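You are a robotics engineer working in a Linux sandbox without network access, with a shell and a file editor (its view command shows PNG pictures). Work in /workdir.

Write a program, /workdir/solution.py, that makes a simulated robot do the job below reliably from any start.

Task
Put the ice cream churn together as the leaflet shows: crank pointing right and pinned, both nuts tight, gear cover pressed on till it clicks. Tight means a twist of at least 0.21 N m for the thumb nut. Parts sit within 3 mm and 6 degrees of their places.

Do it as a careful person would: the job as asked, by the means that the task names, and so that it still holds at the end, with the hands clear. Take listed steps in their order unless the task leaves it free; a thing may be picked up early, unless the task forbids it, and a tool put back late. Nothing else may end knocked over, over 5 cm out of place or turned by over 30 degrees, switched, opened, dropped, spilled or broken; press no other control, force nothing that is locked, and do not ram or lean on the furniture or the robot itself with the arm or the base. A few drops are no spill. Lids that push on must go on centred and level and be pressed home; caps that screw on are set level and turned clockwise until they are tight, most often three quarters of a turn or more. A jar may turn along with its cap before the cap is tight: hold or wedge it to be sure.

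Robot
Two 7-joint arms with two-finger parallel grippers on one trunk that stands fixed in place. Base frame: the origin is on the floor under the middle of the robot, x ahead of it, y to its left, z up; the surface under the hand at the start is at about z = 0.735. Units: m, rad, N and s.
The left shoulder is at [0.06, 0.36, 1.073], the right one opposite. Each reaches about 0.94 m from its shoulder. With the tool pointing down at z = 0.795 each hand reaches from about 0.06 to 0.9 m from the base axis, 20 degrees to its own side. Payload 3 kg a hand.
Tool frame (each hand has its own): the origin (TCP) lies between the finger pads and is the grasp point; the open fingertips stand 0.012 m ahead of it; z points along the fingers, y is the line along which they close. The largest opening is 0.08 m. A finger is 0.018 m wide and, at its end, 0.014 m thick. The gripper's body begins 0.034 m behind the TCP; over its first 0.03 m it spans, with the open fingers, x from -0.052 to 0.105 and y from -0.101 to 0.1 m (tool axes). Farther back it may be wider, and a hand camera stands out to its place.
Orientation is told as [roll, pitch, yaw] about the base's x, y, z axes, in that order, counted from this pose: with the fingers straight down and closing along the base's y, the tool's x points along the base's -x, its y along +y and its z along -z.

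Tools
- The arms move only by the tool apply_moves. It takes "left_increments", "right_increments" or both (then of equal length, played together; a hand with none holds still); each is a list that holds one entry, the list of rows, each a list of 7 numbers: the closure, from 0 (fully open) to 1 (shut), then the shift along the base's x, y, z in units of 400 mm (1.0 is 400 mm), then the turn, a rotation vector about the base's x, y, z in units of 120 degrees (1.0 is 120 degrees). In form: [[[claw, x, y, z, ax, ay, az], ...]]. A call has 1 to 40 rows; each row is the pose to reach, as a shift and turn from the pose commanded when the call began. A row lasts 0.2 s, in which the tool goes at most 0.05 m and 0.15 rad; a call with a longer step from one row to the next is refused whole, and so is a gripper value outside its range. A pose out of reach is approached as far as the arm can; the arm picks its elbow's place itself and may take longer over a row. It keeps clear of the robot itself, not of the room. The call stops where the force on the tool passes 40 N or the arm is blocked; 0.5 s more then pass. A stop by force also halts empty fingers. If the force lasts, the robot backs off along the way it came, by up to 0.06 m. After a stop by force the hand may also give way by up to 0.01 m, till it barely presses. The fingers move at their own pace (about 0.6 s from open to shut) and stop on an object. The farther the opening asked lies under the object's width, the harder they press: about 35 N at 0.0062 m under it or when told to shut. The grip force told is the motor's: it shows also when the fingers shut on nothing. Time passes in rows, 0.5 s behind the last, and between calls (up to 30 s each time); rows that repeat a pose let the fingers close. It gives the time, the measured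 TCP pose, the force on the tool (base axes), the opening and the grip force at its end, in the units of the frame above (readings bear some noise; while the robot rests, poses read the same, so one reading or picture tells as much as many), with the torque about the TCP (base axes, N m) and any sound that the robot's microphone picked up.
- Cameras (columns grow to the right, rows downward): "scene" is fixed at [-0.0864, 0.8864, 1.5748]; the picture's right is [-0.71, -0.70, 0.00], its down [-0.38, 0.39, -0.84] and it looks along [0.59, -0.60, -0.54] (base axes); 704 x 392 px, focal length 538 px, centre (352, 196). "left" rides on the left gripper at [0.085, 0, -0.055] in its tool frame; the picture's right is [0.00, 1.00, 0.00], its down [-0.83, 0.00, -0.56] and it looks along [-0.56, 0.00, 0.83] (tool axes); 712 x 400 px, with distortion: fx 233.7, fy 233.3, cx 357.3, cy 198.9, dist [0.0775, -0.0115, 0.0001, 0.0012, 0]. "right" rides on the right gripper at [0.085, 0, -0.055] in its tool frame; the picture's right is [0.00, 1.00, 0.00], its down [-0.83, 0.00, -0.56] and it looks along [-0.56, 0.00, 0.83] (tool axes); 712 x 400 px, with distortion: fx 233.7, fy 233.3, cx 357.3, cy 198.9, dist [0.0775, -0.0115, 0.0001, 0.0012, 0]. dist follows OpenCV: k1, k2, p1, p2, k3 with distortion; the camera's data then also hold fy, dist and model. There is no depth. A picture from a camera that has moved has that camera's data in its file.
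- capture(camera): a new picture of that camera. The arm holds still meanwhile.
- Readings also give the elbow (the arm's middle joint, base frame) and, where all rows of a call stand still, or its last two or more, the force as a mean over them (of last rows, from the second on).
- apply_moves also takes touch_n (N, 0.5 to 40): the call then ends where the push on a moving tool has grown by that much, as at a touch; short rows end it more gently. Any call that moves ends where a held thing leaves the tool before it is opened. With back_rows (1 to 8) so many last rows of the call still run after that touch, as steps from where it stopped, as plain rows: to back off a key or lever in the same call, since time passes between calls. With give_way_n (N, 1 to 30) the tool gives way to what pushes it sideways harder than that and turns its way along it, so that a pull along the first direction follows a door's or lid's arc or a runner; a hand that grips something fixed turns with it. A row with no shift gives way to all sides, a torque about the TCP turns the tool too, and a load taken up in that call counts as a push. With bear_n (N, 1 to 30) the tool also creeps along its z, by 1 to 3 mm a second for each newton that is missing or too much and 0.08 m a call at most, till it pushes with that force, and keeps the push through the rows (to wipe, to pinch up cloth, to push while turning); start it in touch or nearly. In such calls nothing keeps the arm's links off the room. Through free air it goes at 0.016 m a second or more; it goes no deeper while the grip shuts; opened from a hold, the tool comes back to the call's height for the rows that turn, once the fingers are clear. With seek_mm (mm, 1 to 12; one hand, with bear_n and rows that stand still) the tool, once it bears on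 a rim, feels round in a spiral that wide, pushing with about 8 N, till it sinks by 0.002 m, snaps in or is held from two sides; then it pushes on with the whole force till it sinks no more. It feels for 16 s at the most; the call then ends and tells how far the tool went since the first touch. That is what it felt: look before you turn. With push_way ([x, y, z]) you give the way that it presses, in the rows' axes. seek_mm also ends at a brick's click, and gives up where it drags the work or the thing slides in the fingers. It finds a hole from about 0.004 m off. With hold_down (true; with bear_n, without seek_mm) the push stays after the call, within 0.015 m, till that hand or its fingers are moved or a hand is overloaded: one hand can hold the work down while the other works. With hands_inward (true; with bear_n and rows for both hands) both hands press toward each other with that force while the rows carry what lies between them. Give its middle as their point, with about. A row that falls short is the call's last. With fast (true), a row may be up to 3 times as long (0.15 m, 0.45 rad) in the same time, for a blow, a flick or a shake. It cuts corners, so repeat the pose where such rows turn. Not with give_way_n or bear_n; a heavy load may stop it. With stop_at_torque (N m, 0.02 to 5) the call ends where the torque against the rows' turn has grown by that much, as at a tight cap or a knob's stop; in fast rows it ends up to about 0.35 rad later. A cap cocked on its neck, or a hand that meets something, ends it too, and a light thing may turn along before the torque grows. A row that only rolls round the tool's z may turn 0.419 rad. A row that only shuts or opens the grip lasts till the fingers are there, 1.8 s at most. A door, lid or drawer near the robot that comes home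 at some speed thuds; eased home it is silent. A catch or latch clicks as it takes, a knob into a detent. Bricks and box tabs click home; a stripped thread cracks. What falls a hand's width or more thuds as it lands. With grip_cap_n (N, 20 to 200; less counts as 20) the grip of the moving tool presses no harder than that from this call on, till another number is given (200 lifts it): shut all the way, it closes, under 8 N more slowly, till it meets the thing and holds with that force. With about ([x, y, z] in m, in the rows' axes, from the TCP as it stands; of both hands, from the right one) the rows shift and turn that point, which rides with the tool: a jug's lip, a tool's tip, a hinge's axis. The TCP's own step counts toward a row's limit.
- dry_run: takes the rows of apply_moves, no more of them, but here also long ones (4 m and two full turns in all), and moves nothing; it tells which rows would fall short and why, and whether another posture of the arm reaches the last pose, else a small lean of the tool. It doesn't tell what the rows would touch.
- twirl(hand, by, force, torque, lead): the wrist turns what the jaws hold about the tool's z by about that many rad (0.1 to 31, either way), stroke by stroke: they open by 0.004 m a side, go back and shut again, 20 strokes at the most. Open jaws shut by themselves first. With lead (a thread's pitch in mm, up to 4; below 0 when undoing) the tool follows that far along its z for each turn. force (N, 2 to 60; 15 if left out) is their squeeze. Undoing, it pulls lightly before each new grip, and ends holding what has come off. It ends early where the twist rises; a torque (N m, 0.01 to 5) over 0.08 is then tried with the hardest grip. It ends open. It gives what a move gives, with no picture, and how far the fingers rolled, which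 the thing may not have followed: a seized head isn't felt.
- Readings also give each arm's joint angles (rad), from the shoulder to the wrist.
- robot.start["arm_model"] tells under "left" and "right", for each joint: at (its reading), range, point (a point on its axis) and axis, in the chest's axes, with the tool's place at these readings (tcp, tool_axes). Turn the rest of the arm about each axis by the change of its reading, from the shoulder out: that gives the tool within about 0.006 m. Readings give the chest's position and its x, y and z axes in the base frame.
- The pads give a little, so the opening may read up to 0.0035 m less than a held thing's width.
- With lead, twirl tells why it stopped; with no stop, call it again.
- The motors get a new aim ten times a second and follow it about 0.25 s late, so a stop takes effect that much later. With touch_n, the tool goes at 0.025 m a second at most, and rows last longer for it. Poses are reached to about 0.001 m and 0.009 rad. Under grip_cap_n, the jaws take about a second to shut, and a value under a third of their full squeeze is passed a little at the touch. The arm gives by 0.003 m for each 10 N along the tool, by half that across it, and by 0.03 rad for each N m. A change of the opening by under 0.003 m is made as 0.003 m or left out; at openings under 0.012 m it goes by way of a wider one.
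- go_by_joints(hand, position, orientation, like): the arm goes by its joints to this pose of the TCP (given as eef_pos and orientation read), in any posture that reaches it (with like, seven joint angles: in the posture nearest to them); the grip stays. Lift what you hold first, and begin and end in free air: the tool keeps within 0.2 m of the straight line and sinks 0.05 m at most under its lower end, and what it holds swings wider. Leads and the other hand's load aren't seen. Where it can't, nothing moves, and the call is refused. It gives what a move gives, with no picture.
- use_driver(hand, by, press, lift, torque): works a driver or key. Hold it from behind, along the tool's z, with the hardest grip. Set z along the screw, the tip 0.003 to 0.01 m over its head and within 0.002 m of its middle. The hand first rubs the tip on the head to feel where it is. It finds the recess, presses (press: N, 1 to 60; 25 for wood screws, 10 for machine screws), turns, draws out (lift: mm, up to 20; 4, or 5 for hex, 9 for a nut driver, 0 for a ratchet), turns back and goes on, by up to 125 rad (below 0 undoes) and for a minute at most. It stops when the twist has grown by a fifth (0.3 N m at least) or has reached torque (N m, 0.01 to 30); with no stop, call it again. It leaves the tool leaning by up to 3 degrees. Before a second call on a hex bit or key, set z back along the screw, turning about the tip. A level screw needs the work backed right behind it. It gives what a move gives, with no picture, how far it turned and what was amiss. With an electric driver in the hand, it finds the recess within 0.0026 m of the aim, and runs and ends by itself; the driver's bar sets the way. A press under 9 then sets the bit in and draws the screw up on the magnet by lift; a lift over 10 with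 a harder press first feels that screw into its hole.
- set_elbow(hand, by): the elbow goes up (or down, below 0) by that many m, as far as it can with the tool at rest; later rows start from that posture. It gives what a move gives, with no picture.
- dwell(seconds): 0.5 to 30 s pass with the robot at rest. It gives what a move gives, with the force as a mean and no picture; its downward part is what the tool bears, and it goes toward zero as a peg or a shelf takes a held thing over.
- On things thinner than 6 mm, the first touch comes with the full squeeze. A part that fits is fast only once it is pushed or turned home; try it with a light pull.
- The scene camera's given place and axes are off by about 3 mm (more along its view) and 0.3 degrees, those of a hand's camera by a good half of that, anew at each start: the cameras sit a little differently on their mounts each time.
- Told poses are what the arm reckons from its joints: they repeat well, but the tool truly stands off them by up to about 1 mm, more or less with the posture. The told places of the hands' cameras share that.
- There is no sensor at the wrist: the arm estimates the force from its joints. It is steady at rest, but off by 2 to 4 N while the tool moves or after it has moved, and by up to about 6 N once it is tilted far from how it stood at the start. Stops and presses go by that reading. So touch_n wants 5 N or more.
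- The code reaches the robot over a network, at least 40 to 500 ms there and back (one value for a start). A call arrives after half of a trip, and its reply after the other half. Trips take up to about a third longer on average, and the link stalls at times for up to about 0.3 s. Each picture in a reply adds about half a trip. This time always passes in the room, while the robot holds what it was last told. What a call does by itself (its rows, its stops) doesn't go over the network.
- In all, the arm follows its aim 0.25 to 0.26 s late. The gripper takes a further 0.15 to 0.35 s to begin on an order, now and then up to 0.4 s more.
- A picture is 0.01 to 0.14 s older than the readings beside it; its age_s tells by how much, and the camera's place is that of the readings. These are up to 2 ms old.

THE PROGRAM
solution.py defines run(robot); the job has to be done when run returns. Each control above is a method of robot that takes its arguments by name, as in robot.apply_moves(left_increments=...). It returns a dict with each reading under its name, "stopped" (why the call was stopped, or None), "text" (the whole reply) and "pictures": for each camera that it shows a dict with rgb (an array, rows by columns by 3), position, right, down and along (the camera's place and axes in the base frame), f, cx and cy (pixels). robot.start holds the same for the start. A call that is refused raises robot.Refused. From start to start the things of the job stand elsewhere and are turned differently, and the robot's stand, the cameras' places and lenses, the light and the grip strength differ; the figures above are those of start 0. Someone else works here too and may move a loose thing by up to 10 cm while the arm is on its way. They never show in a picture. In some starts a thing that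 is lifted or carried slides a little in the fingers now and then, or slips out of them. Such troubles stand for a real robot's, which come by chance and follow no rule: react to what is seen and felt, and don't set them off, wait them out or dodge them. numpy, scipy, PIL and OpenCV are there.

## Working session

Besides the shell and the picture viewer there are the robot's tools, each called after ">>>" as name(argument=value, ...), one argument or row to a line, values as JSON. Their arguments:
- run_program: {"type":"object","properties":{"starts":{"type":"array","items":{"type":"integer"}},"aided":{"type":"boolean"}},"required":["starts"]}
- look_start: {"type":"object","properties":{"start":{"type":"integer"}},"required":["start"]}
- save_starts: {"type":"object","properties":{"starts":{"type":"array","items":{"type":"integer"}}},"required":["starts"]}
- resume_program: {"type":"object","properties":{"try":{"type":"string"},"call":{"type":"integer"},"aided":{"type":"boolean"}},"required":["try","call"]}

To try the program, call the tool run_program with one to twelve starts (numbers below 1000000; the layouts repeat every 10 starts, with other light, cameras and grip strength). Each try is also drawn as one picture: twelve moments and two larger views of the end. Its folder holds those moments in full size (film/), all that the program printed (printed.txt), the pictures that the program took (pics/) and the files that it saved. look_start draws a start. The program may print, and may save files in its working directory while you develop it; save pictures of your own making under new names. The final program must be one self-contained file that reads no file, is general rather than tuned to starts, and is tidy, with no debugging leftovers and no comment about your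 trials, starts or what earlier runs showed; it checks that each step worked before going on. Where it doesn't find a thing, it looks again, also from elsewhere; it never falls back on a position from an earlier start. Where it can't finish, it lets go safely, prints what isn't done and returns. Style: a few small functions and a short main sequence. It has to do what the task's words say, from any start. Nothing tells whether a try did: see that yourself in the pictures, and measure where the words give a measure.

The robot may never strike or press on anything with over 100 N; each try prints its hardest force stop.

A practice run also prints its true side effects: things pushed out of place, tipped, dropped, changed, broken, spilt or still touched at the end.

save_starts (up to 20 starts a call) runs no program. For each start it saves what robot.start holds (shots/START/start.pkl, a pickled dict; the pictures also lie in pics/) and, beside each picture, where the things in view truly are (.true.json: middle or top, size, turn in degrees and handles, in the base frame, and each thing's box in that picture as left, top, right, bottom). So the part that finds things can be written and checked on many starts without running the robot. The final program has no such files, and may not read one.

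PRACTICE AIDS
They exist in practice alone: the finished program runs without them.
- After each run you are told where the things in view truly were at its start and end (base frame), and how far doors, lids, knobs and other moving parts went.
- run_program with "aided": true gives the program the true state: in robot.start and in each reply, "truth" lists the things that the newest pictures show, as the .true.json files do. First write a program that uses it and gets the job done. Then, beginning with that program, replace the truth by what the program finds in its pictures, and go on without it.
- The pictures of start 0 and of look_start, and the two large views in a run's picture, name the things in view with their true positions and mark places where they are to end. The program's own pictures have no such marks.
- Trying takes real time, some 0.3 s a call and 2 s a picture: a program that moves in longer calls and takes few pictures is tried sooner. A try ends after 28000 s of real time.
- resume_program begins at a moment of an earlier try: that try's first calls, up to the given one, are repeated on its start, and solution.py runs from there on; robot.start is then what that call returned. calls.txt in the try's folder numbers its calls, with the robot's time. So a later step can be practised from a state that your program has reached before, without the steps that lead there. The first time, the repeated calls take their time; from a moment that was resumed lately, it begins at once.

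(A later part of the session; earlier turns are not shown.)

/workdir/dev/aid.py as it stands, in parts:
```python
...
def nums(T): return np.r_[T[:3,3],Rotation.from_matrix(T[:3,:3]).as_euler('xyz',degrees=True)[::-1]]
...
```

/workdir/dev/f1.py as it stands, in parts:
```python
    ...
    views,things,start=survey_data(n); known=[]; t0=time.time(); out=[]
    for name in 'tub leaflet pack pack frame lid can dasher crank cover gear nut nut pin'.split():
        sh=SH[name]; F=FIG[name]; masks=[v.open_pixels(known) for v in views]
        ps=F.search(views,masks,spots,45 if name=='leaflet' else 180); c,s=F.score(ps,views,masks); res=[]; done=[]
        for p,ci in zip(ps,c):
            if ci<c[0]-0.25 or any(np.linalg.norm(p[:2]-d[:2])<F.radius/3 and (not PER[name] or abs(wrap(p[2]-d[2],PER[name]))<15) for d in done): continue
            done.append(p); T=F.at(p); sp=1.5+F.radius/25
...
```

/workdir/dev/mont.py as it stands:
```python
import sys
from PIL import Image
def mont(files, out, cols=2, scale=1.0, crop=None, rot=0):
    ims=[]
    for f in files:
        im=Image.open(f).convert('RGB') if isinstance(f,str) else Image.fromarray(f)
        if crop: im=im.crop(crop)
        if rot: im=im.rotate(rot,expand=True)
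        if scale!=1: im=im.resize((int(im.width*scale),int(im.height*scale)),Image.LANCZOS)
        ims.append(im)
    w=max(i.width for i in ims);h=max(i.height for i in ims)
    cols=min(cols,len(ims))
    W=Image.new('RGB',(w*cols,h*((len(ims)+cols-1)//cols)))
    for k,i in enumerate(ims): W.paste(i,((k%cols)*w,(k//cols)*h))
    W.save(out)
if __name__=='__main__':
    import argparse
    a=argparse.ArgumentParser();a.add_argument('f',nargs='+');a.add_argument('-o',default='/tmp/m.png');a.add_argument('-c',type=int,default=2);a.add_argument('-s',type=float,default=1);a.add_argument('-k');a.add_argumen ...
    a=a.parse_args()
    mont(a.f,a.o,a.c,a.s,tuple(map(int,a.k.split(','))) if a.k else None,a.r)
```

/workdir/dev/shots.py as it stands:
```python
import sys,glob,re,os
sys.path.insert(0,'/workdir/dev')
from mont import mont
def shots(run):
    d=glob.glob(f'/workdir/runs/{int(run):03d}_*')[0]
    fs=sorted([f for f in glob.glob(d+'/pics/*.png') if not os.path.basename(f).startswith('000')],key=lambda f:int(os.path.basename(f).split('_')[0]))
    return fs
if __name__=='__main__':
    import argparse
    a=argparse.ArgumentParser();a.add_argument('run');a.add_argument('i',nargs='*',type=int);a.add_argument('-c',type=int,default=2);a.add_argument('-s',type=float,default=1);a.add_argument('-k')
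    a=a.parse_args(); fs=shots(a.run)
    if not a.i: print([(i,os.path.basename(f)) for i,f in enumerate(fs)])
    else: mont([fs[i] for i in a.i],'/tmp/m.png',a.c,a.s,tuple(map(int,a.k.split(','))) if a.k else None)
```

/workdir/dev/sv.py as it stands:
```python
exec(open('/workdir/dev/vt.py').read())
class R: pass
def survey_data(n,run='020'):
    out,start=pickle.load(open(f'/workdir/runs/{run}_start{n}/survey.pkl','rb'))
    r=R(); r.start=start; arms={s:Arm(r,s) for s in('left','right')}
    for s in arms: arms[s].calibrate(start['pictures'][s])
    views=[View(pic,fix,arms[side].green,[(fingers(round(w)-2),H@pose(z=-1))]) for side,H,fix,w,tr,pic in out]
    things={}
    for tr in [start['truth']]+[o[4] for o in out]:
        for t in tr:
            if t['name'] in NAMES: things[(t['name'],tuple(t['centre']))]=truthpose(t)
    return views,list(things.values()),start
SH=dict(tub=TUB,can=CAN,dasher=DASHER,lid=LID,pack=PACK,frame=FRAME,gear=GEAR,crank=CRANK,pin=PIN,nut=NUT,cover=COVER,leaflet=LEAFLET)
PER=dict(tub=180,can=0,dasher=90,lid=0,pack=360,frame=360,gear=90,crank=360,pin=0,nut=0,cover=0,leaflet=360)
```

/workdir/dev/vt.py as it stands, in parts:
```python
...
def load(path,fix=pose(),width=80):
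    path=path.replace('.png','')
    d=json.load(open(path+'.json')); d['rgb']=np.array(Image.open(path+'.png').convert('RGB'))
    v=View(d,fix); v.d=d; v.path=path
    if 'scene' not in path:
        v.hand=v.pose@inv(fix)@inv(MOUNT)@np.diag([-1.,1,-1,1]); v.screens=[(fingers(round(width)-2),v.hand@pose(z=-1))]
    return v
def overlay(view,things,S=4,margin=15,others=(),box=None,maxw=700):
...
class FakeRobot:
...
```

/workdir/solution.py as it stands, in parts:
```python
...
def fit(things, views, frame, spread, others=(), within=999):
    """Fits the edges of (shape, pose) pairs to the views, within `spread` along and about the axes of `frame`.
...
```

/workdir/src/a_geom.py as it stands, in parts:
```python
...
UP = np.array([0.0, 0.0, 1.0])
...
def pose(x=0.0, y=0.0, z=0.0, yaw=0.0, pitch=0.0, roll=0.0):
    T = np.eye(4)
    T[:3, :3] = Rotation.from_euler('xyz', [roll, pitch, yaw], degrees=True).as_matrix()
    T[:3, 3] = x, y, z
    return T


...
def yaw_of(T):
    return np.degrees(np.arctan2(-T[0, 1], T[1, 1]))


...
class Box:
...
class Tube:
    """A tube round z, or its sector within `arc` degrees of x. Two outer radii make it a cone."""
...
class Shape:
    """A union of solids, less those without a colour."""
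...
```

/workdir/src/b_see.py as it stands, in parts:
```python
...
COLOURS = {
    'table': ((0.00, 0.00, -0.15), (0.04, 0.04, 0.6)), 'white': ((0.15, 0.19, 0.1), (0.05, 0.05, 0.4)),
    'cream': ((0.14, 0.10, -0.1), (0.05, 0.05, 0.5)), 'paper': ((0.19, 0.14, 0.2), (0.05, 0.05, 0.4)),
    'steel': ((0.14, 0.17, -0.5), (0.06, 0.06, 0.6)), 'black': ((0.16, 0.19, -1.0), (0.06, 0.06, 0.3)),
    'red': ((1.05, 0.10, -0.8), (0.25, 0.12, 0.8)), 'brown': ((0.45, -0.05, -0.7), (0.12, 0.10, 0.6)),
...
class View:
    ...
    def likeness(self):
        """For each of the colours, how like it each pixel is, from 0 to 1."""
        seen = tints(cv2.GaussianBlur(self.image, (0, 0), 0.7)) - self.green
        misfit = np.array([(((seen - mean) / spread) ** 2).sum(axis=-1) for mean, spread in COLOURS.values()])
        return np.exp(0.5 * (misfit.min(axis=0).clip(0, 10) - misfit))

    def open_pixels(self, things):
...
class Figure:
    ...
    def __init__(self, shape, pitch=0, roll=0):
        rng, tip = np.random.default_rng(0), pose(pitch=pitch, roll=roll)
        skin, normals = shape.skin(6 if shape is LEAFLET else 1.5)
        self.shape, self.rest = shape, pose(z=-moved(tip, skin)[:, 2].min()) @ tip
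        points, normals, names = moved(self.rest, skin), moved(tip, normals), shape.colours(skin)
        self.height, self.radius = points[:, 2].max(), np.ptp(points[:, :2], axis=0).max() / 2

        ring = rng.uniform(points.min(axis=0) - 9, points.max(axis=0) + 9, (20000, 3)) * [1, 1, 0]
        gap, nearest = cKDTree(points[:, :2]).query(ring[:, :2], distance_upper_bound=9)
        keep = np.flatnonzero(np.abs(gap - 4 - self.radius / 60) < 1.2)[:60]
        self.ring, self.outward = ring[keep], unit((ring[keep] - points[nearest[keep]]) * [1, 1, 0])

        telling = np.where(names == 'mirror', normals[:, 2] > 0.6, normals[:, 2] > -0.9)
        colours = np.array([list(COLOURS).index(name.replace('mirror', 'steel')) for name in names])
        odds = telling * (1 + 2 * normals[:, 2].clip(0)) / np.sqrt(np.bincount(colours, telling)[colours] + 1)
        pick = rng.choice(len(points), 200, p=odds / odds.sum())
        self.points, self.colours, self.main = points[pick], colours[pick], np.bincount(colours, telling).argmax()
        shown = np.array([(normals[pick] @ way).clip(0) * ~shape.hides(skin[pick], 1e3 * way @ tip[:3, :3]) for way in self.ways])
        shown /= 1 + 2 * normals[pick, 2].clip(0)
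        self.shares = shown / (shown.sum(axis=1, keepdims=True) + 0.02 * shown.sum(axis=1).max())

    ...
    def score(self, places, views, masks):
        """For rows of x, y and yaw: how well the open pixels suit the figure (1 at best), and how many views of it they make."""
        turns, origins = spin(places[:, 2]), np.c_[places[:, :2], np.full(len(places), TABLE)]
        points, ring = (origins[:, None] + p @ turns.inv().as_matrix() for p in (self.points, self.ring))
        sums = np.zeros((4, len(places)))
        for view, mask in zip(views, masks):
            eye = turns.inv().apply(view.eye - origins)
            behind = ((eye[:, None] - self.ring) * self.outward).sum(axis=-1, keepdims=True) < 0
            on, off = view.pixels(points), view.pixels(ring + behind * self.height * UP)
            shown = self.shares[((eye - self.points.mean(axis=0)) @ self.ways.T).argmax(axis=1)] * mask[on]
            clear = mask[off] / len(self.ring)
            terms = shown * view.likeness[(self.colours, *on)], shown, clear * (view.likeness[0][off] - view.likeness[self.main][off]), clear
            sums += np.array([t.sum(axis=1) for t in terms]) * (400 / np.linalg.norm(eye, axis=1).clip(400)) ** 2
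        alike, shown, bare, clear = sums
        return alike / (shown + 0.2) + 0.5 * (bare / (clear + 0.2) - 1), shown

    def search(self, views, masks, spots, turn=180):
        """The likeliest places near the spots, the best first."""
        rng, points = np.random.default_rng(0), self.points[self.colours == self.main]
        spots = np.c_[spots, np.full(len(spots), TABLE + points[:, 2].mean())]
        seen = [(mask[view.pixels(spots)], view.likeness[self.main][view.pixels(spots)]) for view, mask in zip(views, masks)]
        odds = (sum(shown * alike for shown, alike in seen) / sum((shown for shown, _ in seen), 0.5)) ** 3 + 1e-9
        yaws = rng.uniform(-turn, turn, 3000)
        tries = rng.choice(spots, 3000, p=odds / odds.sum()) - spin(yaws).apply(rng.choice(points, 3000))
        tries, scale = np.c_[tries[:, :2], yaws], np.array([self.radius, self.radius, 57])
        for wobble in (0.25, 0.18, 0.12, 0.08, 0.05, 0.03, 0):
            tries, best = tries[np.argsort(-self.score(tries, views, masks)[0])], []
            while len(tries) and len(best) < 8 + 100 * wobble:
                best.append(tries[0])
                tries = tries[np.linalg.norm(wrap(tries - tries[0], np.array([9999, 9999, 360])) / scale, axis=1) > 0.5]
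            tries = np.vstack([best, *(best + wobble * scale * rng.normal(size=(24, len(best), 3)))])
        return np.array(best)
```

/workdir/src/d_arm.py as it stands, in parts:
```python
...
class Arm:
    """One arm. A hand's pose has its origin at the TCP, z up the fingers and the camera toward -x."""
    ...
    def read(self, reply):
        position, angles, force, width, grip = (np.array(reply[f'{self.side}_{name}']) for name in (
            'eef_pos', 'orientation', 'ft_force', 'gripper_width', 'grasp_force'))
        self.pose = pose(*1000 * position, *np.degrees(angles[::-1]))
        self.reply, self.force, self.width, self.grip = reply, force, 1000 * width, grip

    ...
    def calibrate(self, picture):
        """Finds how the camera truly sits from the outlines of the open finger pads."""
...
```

View /tmp/m.png

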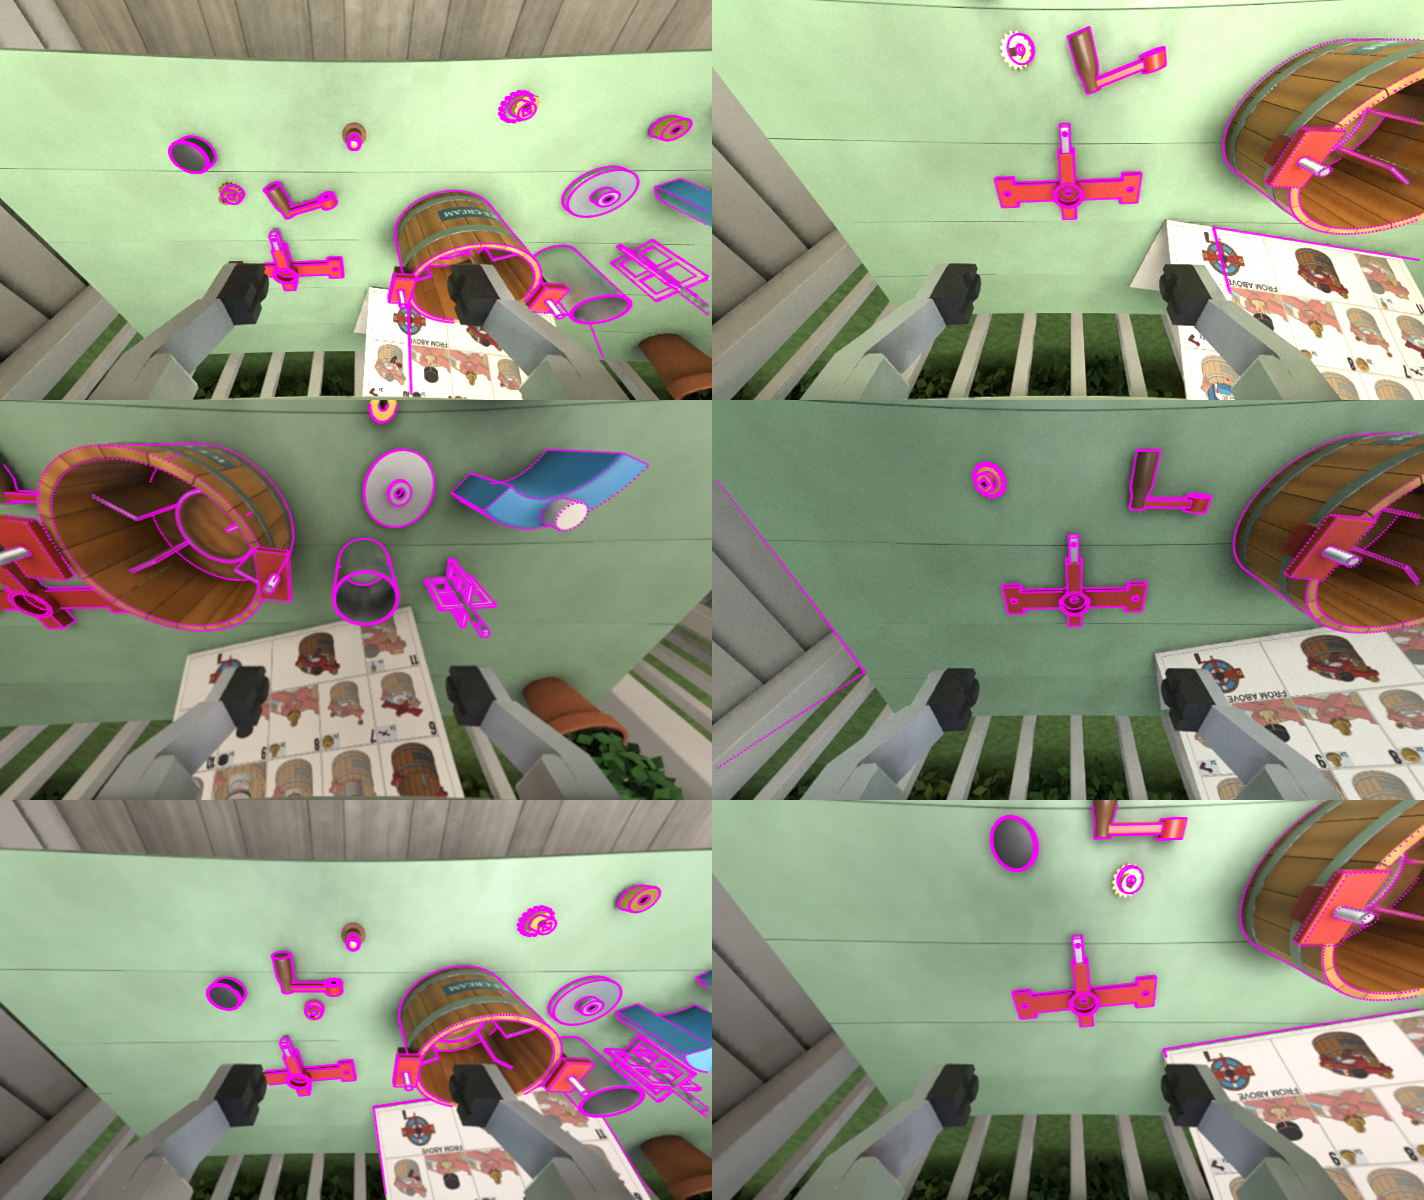

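```bash
cd /workdir; python3 - <<'EOF'
s=open('src/b_see.py').read()
s=s.replace("""        return np.exp(0.5 * (misfit.min""","""        misfit /= 2.8 ** (self.image > 249).sum(axis=-1)  # glare hides the colour
        return np.exp(0.5 * (misfit.min""")
s=s.replace("'black': ((0.16, 0.19, -1.0), (0.06, 0.06, 0.3))","'black': ((0.16, 0.19, -0.95), (0.06, 0.06, 0.42))")
s=s.replace("""        gap, nearest = cKDTree(points[:, :2]).query(ring[:, :2], distance_upper_bound=9)
""","""        footprint = cKDTree(points[:, :2])
        gap, nearest = footprint.query(ring[:, :2], distance_upper_bound=9)
""")
s=s.replace("""[1, 1, 0])

        telling""","""[1, 1, 0])
        beside = [points[i, 2] for i in footprint.query_ball_point(self.ring[:, :2], gap[keep] + 3)]
        self.ring[:, 2], self.rise = [z.min() for z in beside], np.outer([np.ptp(z) for z in beside], UP)

        telling""")
s=s.replace("behind * self.height * UP","behind * self.rise").replace("self.height, self.radius = points[:, 2].max(), np.ptp","self.radius = np.ptp")
s=s.replace("""            tries, best = tries[np.argsort""","""            tries = tries.clip([515, -500, -turn], [1100, 640, turn])
            tries, best = tries[np.argsort""").replace("turn=180","turn=360")
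open('src/b_see.py','w').write(s)
s=open('dev/f1.py').read()
s=s.replace("else 180)","else 360)").replace("ci<c[0]-0.25","ci<min(0.25,c[0]-0.1)")
open('dev/f1.py','w').write(s)
EOF
export OMP_NUM_THREADS=1 OPENBLAS_NUM_THREADS=1; python3 dev/f1.py 40 41 42 43 44 > /tmp/a & python3 dev/f1.py 45 46 47 48 49 >/tmp/b; wait; cat /tmp/a /tmp/b
```

```text
40 16s tub 49+62(79) 2/-1|lea 23+31(53) 103/16|pac 63+67(121) 2/-0|pac 66+66(71) 1/0|fra 66+70(107) 1/-0|lid 76+63(0) 1/0|can 55+69(0) 2/0|das 57+67(53) 2/0|cra 65+68(57) 1/-0|cov 63+73(0) 1/0|gea 70+55(124) 0/-25|nut 77+64(140) 1/0|nut 80+61(0) 2/0|pin 48+60(0) 1/0
41 16s tub 50+66(83) 1/-0|lea 33+71(50) 3/-0|pac 67+69(130) 0/0|pac 65+66(53) 1/-0|fra 62+76(114) 0/1|lid 76+67(0) 1/0|can 78+59(0) 1/0|das 61+55(50) 1/1|cra 66+75(63) 1/1|cov 41+80(0) 2/0|gea 67+66(132) 1/20|nut 80+66(0) 1/0|nut 69+70(0) 0/0|pin 46+63(0) 1/0
42 17s tub 47+60(0) 1/0|lea 17+39(46) 22/1|pac 53+63(110) 1/1|pac 66+65(54) 1/0|fra 66+67(109) 1/0|lid 80+60(0) 1/0|can 62+57(0) 1/0|das 54+60(43) 1/1|cra 72+69(50) 2/0|cov 54+78(0) 3/0|gea 78+62(139) 2/-26|nut 81+65(0) 1/0|nut 75+63(0) 1/0|pin 54+60(0) 1/0
43 22s tub 50+52(63) 2/-0|lea 33+46(51) 28/-0|pac 61+67(121) 0/-0|pac 63+58(56) 1/-1|fra 61+65(121) 1/0|lid 80+51(0) 1/0|can 76+48(0) 1/0|das 56+48(29) 1/-1|cra 71+63(68) 1/0|cov 52+79(0) 1/0|gea 78+67(145) 1/-3|nut 80+55(0) 0/0|nut 70+52(0) 1/0|pin 45+59(0) 2/0
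44 18s tub 53+65(84) 1/0|lea 40+63(71) 4/-0|pac 60+69(124) 1/-1|pac 67+65(59) 1/0|fra 64+72(117) 1/-0|lid 80+67(0) 1/0|can 72+65(103) 1/0|das 59+58(47) 1/-1|cra 64+78(60) 1/0|cov 55+78(0) 1/0|gea 79+64(139) 1/-3|nut 79+69(0) 1/0|nut 78+70(0) 1/0|pin 46+56(0) 2/0
45 16s tub 43+62(0) 0/-0|lea 45+73(66) 3/-0|pac 55+69(118) 1/0|pac 67+72(66) 0/-0|fra 67+77(134) 1/-0|lid 81+72(0) 1/0|can 68+66(0) 1/0|das 61+67(53) 1/0|cra 62+79(63) 0/-0|cov 54+80(0) 1/0|gea 78+71(147) 0/-26|nut 80+70(147) 1/0|nut 79+71(0) 1/0|pin 49+61(0) 2/0
46 17s tub 42+68(0) 1/0|lea 35+72(68) 3/0|pac 67+66(132) 1/-0|pac 67+66(68) 0/0|fra 65+78(119) 1/-0|lid 81+73(0) 0/0|can 74+67(0) 1/0|das 56+58(49) 1/0|cra 74+71(74) 1/0|cov 50+80(0) 1/0|gea 77+62(138) 1/-3|nut 78+73(147) 1/0|nut 81+68(0) 0/0|pin 49+59(0) 2/0
47 17s tub 48+63(89) 1/0|lea 39+31(55) 31/-10|pac 62+73(121) 0/-0|pac 58+63(58) 1/-1|fra 65+73(113) 1/-0|lid 82+66(0) 2/0|can 71+58(0) 2/0|das 60+48(43) 1/0|cra 69+76(63) 0/-0|cov 50+77(0) 1/0|gea 78+58(132) 1/19|nut 81+67(0) 2/0|nut 78+64(0) 1/0|pin 52+57(0) 1/0
48 23s tub 42+65(73) 0/-0|lea 32+23(48) 60/-19|pac 69+64(130) 0/1|pac 67+63(67) 1/-1|fra 63+65(108) 1/0|lid 81+64(0) 0/0|can 24+23(36) 124/0|das 16+10(25) 804/-18|cra 70+67(61) 1/1|cov 45+78(0) 1/0|gea 78+56(132) 0/-6|nut 80+70(144) 1/0|nut 79+66(0) 1/0|pin 49+56(0) 1/0
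49 19s tub 50+63(86) 1/-0|lea 32+67(45) 6/-0|pac 67+63(123) 1/-1|pac 67+60(62) 0/-0|fra 66+75(110) 3/-0|lid 82+64(0) 2/0|can 67+53(0) 1/0|das 47+58(43) 3/-0|cra 74+67(73) 2/1|cov 55+79(0) 0/0|gea 78+62(140) 1/-26|nut 80+69(0) 1/0|nut 80+69(0) 1/0|pin 55+59(0) 2/0
```

```bash
cd /workdir; python3 - <<'EOF'
s=open('src/b_see.py').read()
s=s.replace("""        return np.exp(0.5 * (misfit.min(axis=0).clip(0, 10) - misfit))
""","""        likeness = np.exp(0.5 * (misfit.min(axis=0).clip(0, 10) - misfit))
        likeness[1] = cv2.morphologyEx(likeness[1], cv2.MORPH_CLOSE, np.ones((41, 41)))  # paper, with what is printed on it
        return likeness
""")
s=s.replace("""'white': ((0.15, 0.19, 0.1), (0.05, 0.05, 0.4)),
    'cream': ((0.14, 0.10, -0.1), (0.05, 0.05, 0.5)), 'paper': ((0.19, 0.14, 0.2), (0.05, 0.05, 0.4)),""","""'paper': ((0.19, 0.14, 0.2), (0.05, 0.05, 0.3)),
    'cream': ((0.14, 0.10, -0.1), (0.05, 0.05, 0.5)), 'white': ((0.15, 0.19, 0.1), (0.05, 0.05, 0.4)),""")
open('src/b_see.py','w').write(s)
s=open('dev/f1.py').read()
s=s.replace("'tub leaflet pack pack frame lid can dasher crank cover gear nut nut pin'","'tub pack pack frame lid can dasher crank cover gear nut nut pin leaflet'")
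open('dev/f1.py','w').write(s)
EOF
export OMP_NUM_THREADS=1 OPENBLAS_NUM_THREADS=1; python3 dev/f1.py 40 41 42 43 44 > /tmp/a & python3 dev/f1.py 45 46 47 48 49 >/tmp/b; wait; cat /tmp/a /tmp/b | awk -F'|' '{print $1,$5,$6,$7,$14}'
```

```text
40 32s tub 49+62(79) 2/-1 lid 76+63(0) 1/0 can 53+69(64) 2/0 das 58+67(0) 2/0 lea 65+82(77) 6/0
41 26s tub 50+66(83) 1/-0 lid 76+67(0) 1/0 can 69+59(0) 1/0 das 61+55(50) 1/1 lea 58+77(96) 3/-0
42 16s tub 47+60(0) 1/0 lid 80+60(0) 1/0 can 64+57(0) 1/0 das 53+60(0) 1/1 lea 58+83(84) 3/1
43 24s tub 50+52(64) 2/-0 lid 79+51(0) 1/0 can 73+48(0) 1/0 das 57+48(41) 1/-1 lea 59+57(79) 6/-0
44 15s tub 53+65(84) 1/0 lid 80+67(0) 1/0 can 65+65(0) 1/0 das 59+58(45) 1/-1 lea 62+65(79) 4/-1
45 23s tub 44+62(80) 0/-0 lid 81+72(0) 1/0 can 67+66(0) 1/0 das 61+67(65) 1/0 lea 64+75(96) 3/-0
46 15s tub 43+68(0) 1/0 lid 81+73(0) 0/0 can 66+67(0) 1/0 das 51+58(47) 1/0 lea 57+74(77) 3/0
47 19s tub 48+63(89) 1/0 lid 82+66(0) 2/0 can 67+59(0) 2/0 das 61+48(46) 1/0 lea 61+80(81) 2/-0
48 19s tub 42+65(72) 0/-0 lid 80+64(0) 0/0 can 55+63(0) 1/0 das 45+53(0) 1/0 lea 62+78(83) 3/1
49 19s tub 51+63(86) 1/-0 lid 82+64(0) 2/0 can 58+53(0) 1/0 das 44+58(49) 3/-0 lea 56+52(89) 10/-0
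```

```bash
cd /workdir; python3 dev/shots.py 18; python3 - <<'EOF'
exec(open('/workdir/dev/sv.py').read())
s=FakeRobot(0).start
for side in('left','right'):
    m=s['arm_model'][side]; j=m['joints'][-1] if 'joints' in m else None
    print(side,list(m) if j is None else j)
print([k for k in s if 'joint' in k])
from shots import shots
fs=shots(18)
mont([fs[1],fs[2],fs[3],fs[5]],'/tmp/m.png',4,2,(270,130,445,340))
EOF
```

```text
[(0, '159_right.png'), (1, '162_right.png'), (2, '164_right.png'), (3, '173_right.png'), (4, '179_right.png'), (5, '181_right.png'), (6, '183_right.png'), (7, '192_right.png'), (8, '196_right.png'), (9, '202_right.png')]
left ['at', 'range', 'point', 'axis', 'slides', 'tcp', 'tool_axes']
right ['at', 'range', 'point', 'axis', 'slides', 'tcp', 'tool_axes']
['left_joint angles', 'right_joint angles']
```

View /tmp/m.png

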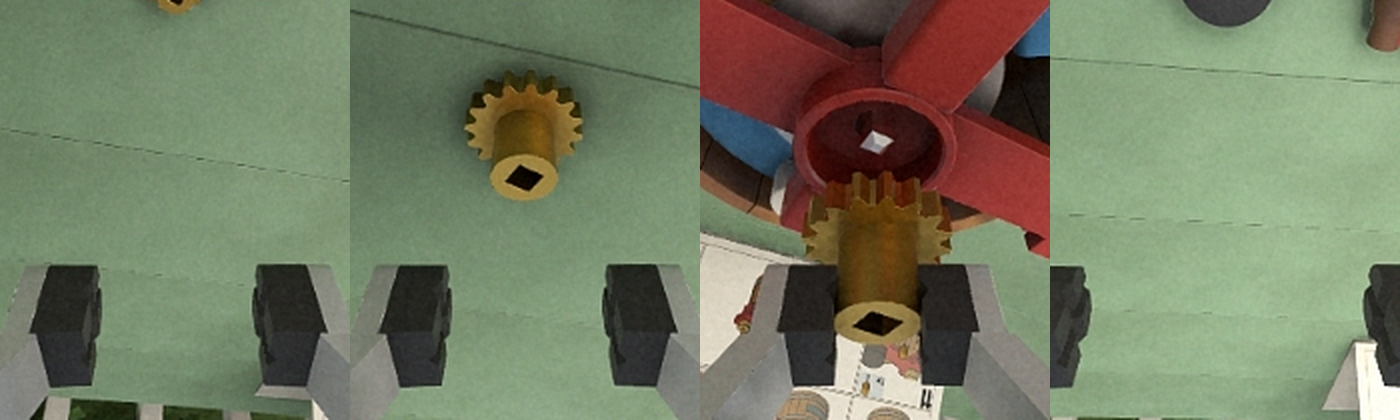

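```bash
cd /workdir; python3 - <<'EOF'
exec(open('/workdir/dev/sv.py').read())
s=FakeRobot(4).start
print(s['arm_model']['left']['range'][-1],s['arm_model']['right']['range'][-1])
for n in range(3):
    s=FakeRobot(n).start; r=R(); r.start=s
    for side in('left','right'):
        a=Arm(r,side); away=a.pose[:2,3]-a.shoulder[:2]; print(side,'yaw-az %.0f q7 %.0f'%(yaw_of(a.pose)-np.degrees(np.arctan2(away[1],away[0])),np.degrees(s[side+'_joint angles'][6])),end=' | ')
r=R(); r.start=FakeRobot(4).start; a=Arm(r,'right'); a.calibrate(r.start['pictures']['right'])
from shots import shots
fs=shots(18); ims=[]
vs=[load(fs[1],a.fix,34),load(fs[2],a.fix,34)]
T=pose(706,-281,735,-18)
for ph in (0,-3,-6):
  G=Shape(Tube('brass', 0, 15, (0, 7.7)), Tube('brass', 0, 9, (7.6, 26)), Box(None, (-3.9, 3.9), (-3.9, 3.9), (-0.1, 26.1)),*[Box('brass', (-17.5, 17.5), (-1, 1), (0, 7.7), pose(yaw=22.5 * i-ph)) for i in range(8)])
  m,q=fit([(G,T)],vs,pose(*T[:3,3]),(2,2,0,0,0,3)); T2=m@T; print(ph,nums(T2),q)
  for k in range(4):
    U=T2@pose(yaw=22.5*k); m,q=fit([(G,U)],vs,pose(*T2[:2,3],761),(0.3,0.3,0,0,0,3),within=7); print('   ',k,nums(m@U)[3],'%.2f'%q,end='')
  print(); ims.append(overlay(vs[1],[(G,T2)],6))
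mont(ims,'/tmp/m.png',3)
EOF
```

```text
[-3.64774, 2.07694] [-3.64774, 2.07694]
left yaw-az 15 q7 13 | right yaw-az -16 q7 16 | left yaw-az 17 q7 16 | right yaw-az -10 q7 10 | left yaw-az 8 q7 8 | right yaw-az -22 q7 21 | 0 [ 705.4 -280.3  735.   -15.1    0.     0. ] 0.6760071963874886
    0 -14.720397803060159 0.72    1 6.453192112208808 0.50    2 29.794653421245144 0.39    3 53.43846003106802 0.56
-3 [ 705.4 -280.3  735.   -18.     0.     0. ] 0.673184491539237
    0 -17.35213358122416 0.70    1 3.3230411042696946 0.56    2 26.7737238233745 0.40    3 50.68253712471628 0.54
-6 [ 705.4 -280.3  735.   -20.8    0.     0. ] 0.6733728482545618
    0 -20.316777769903922 0.68    1 0.2306282041068853 0.59    2 24.11868045634899 0.42    3 47.786261607597694 0.51
```

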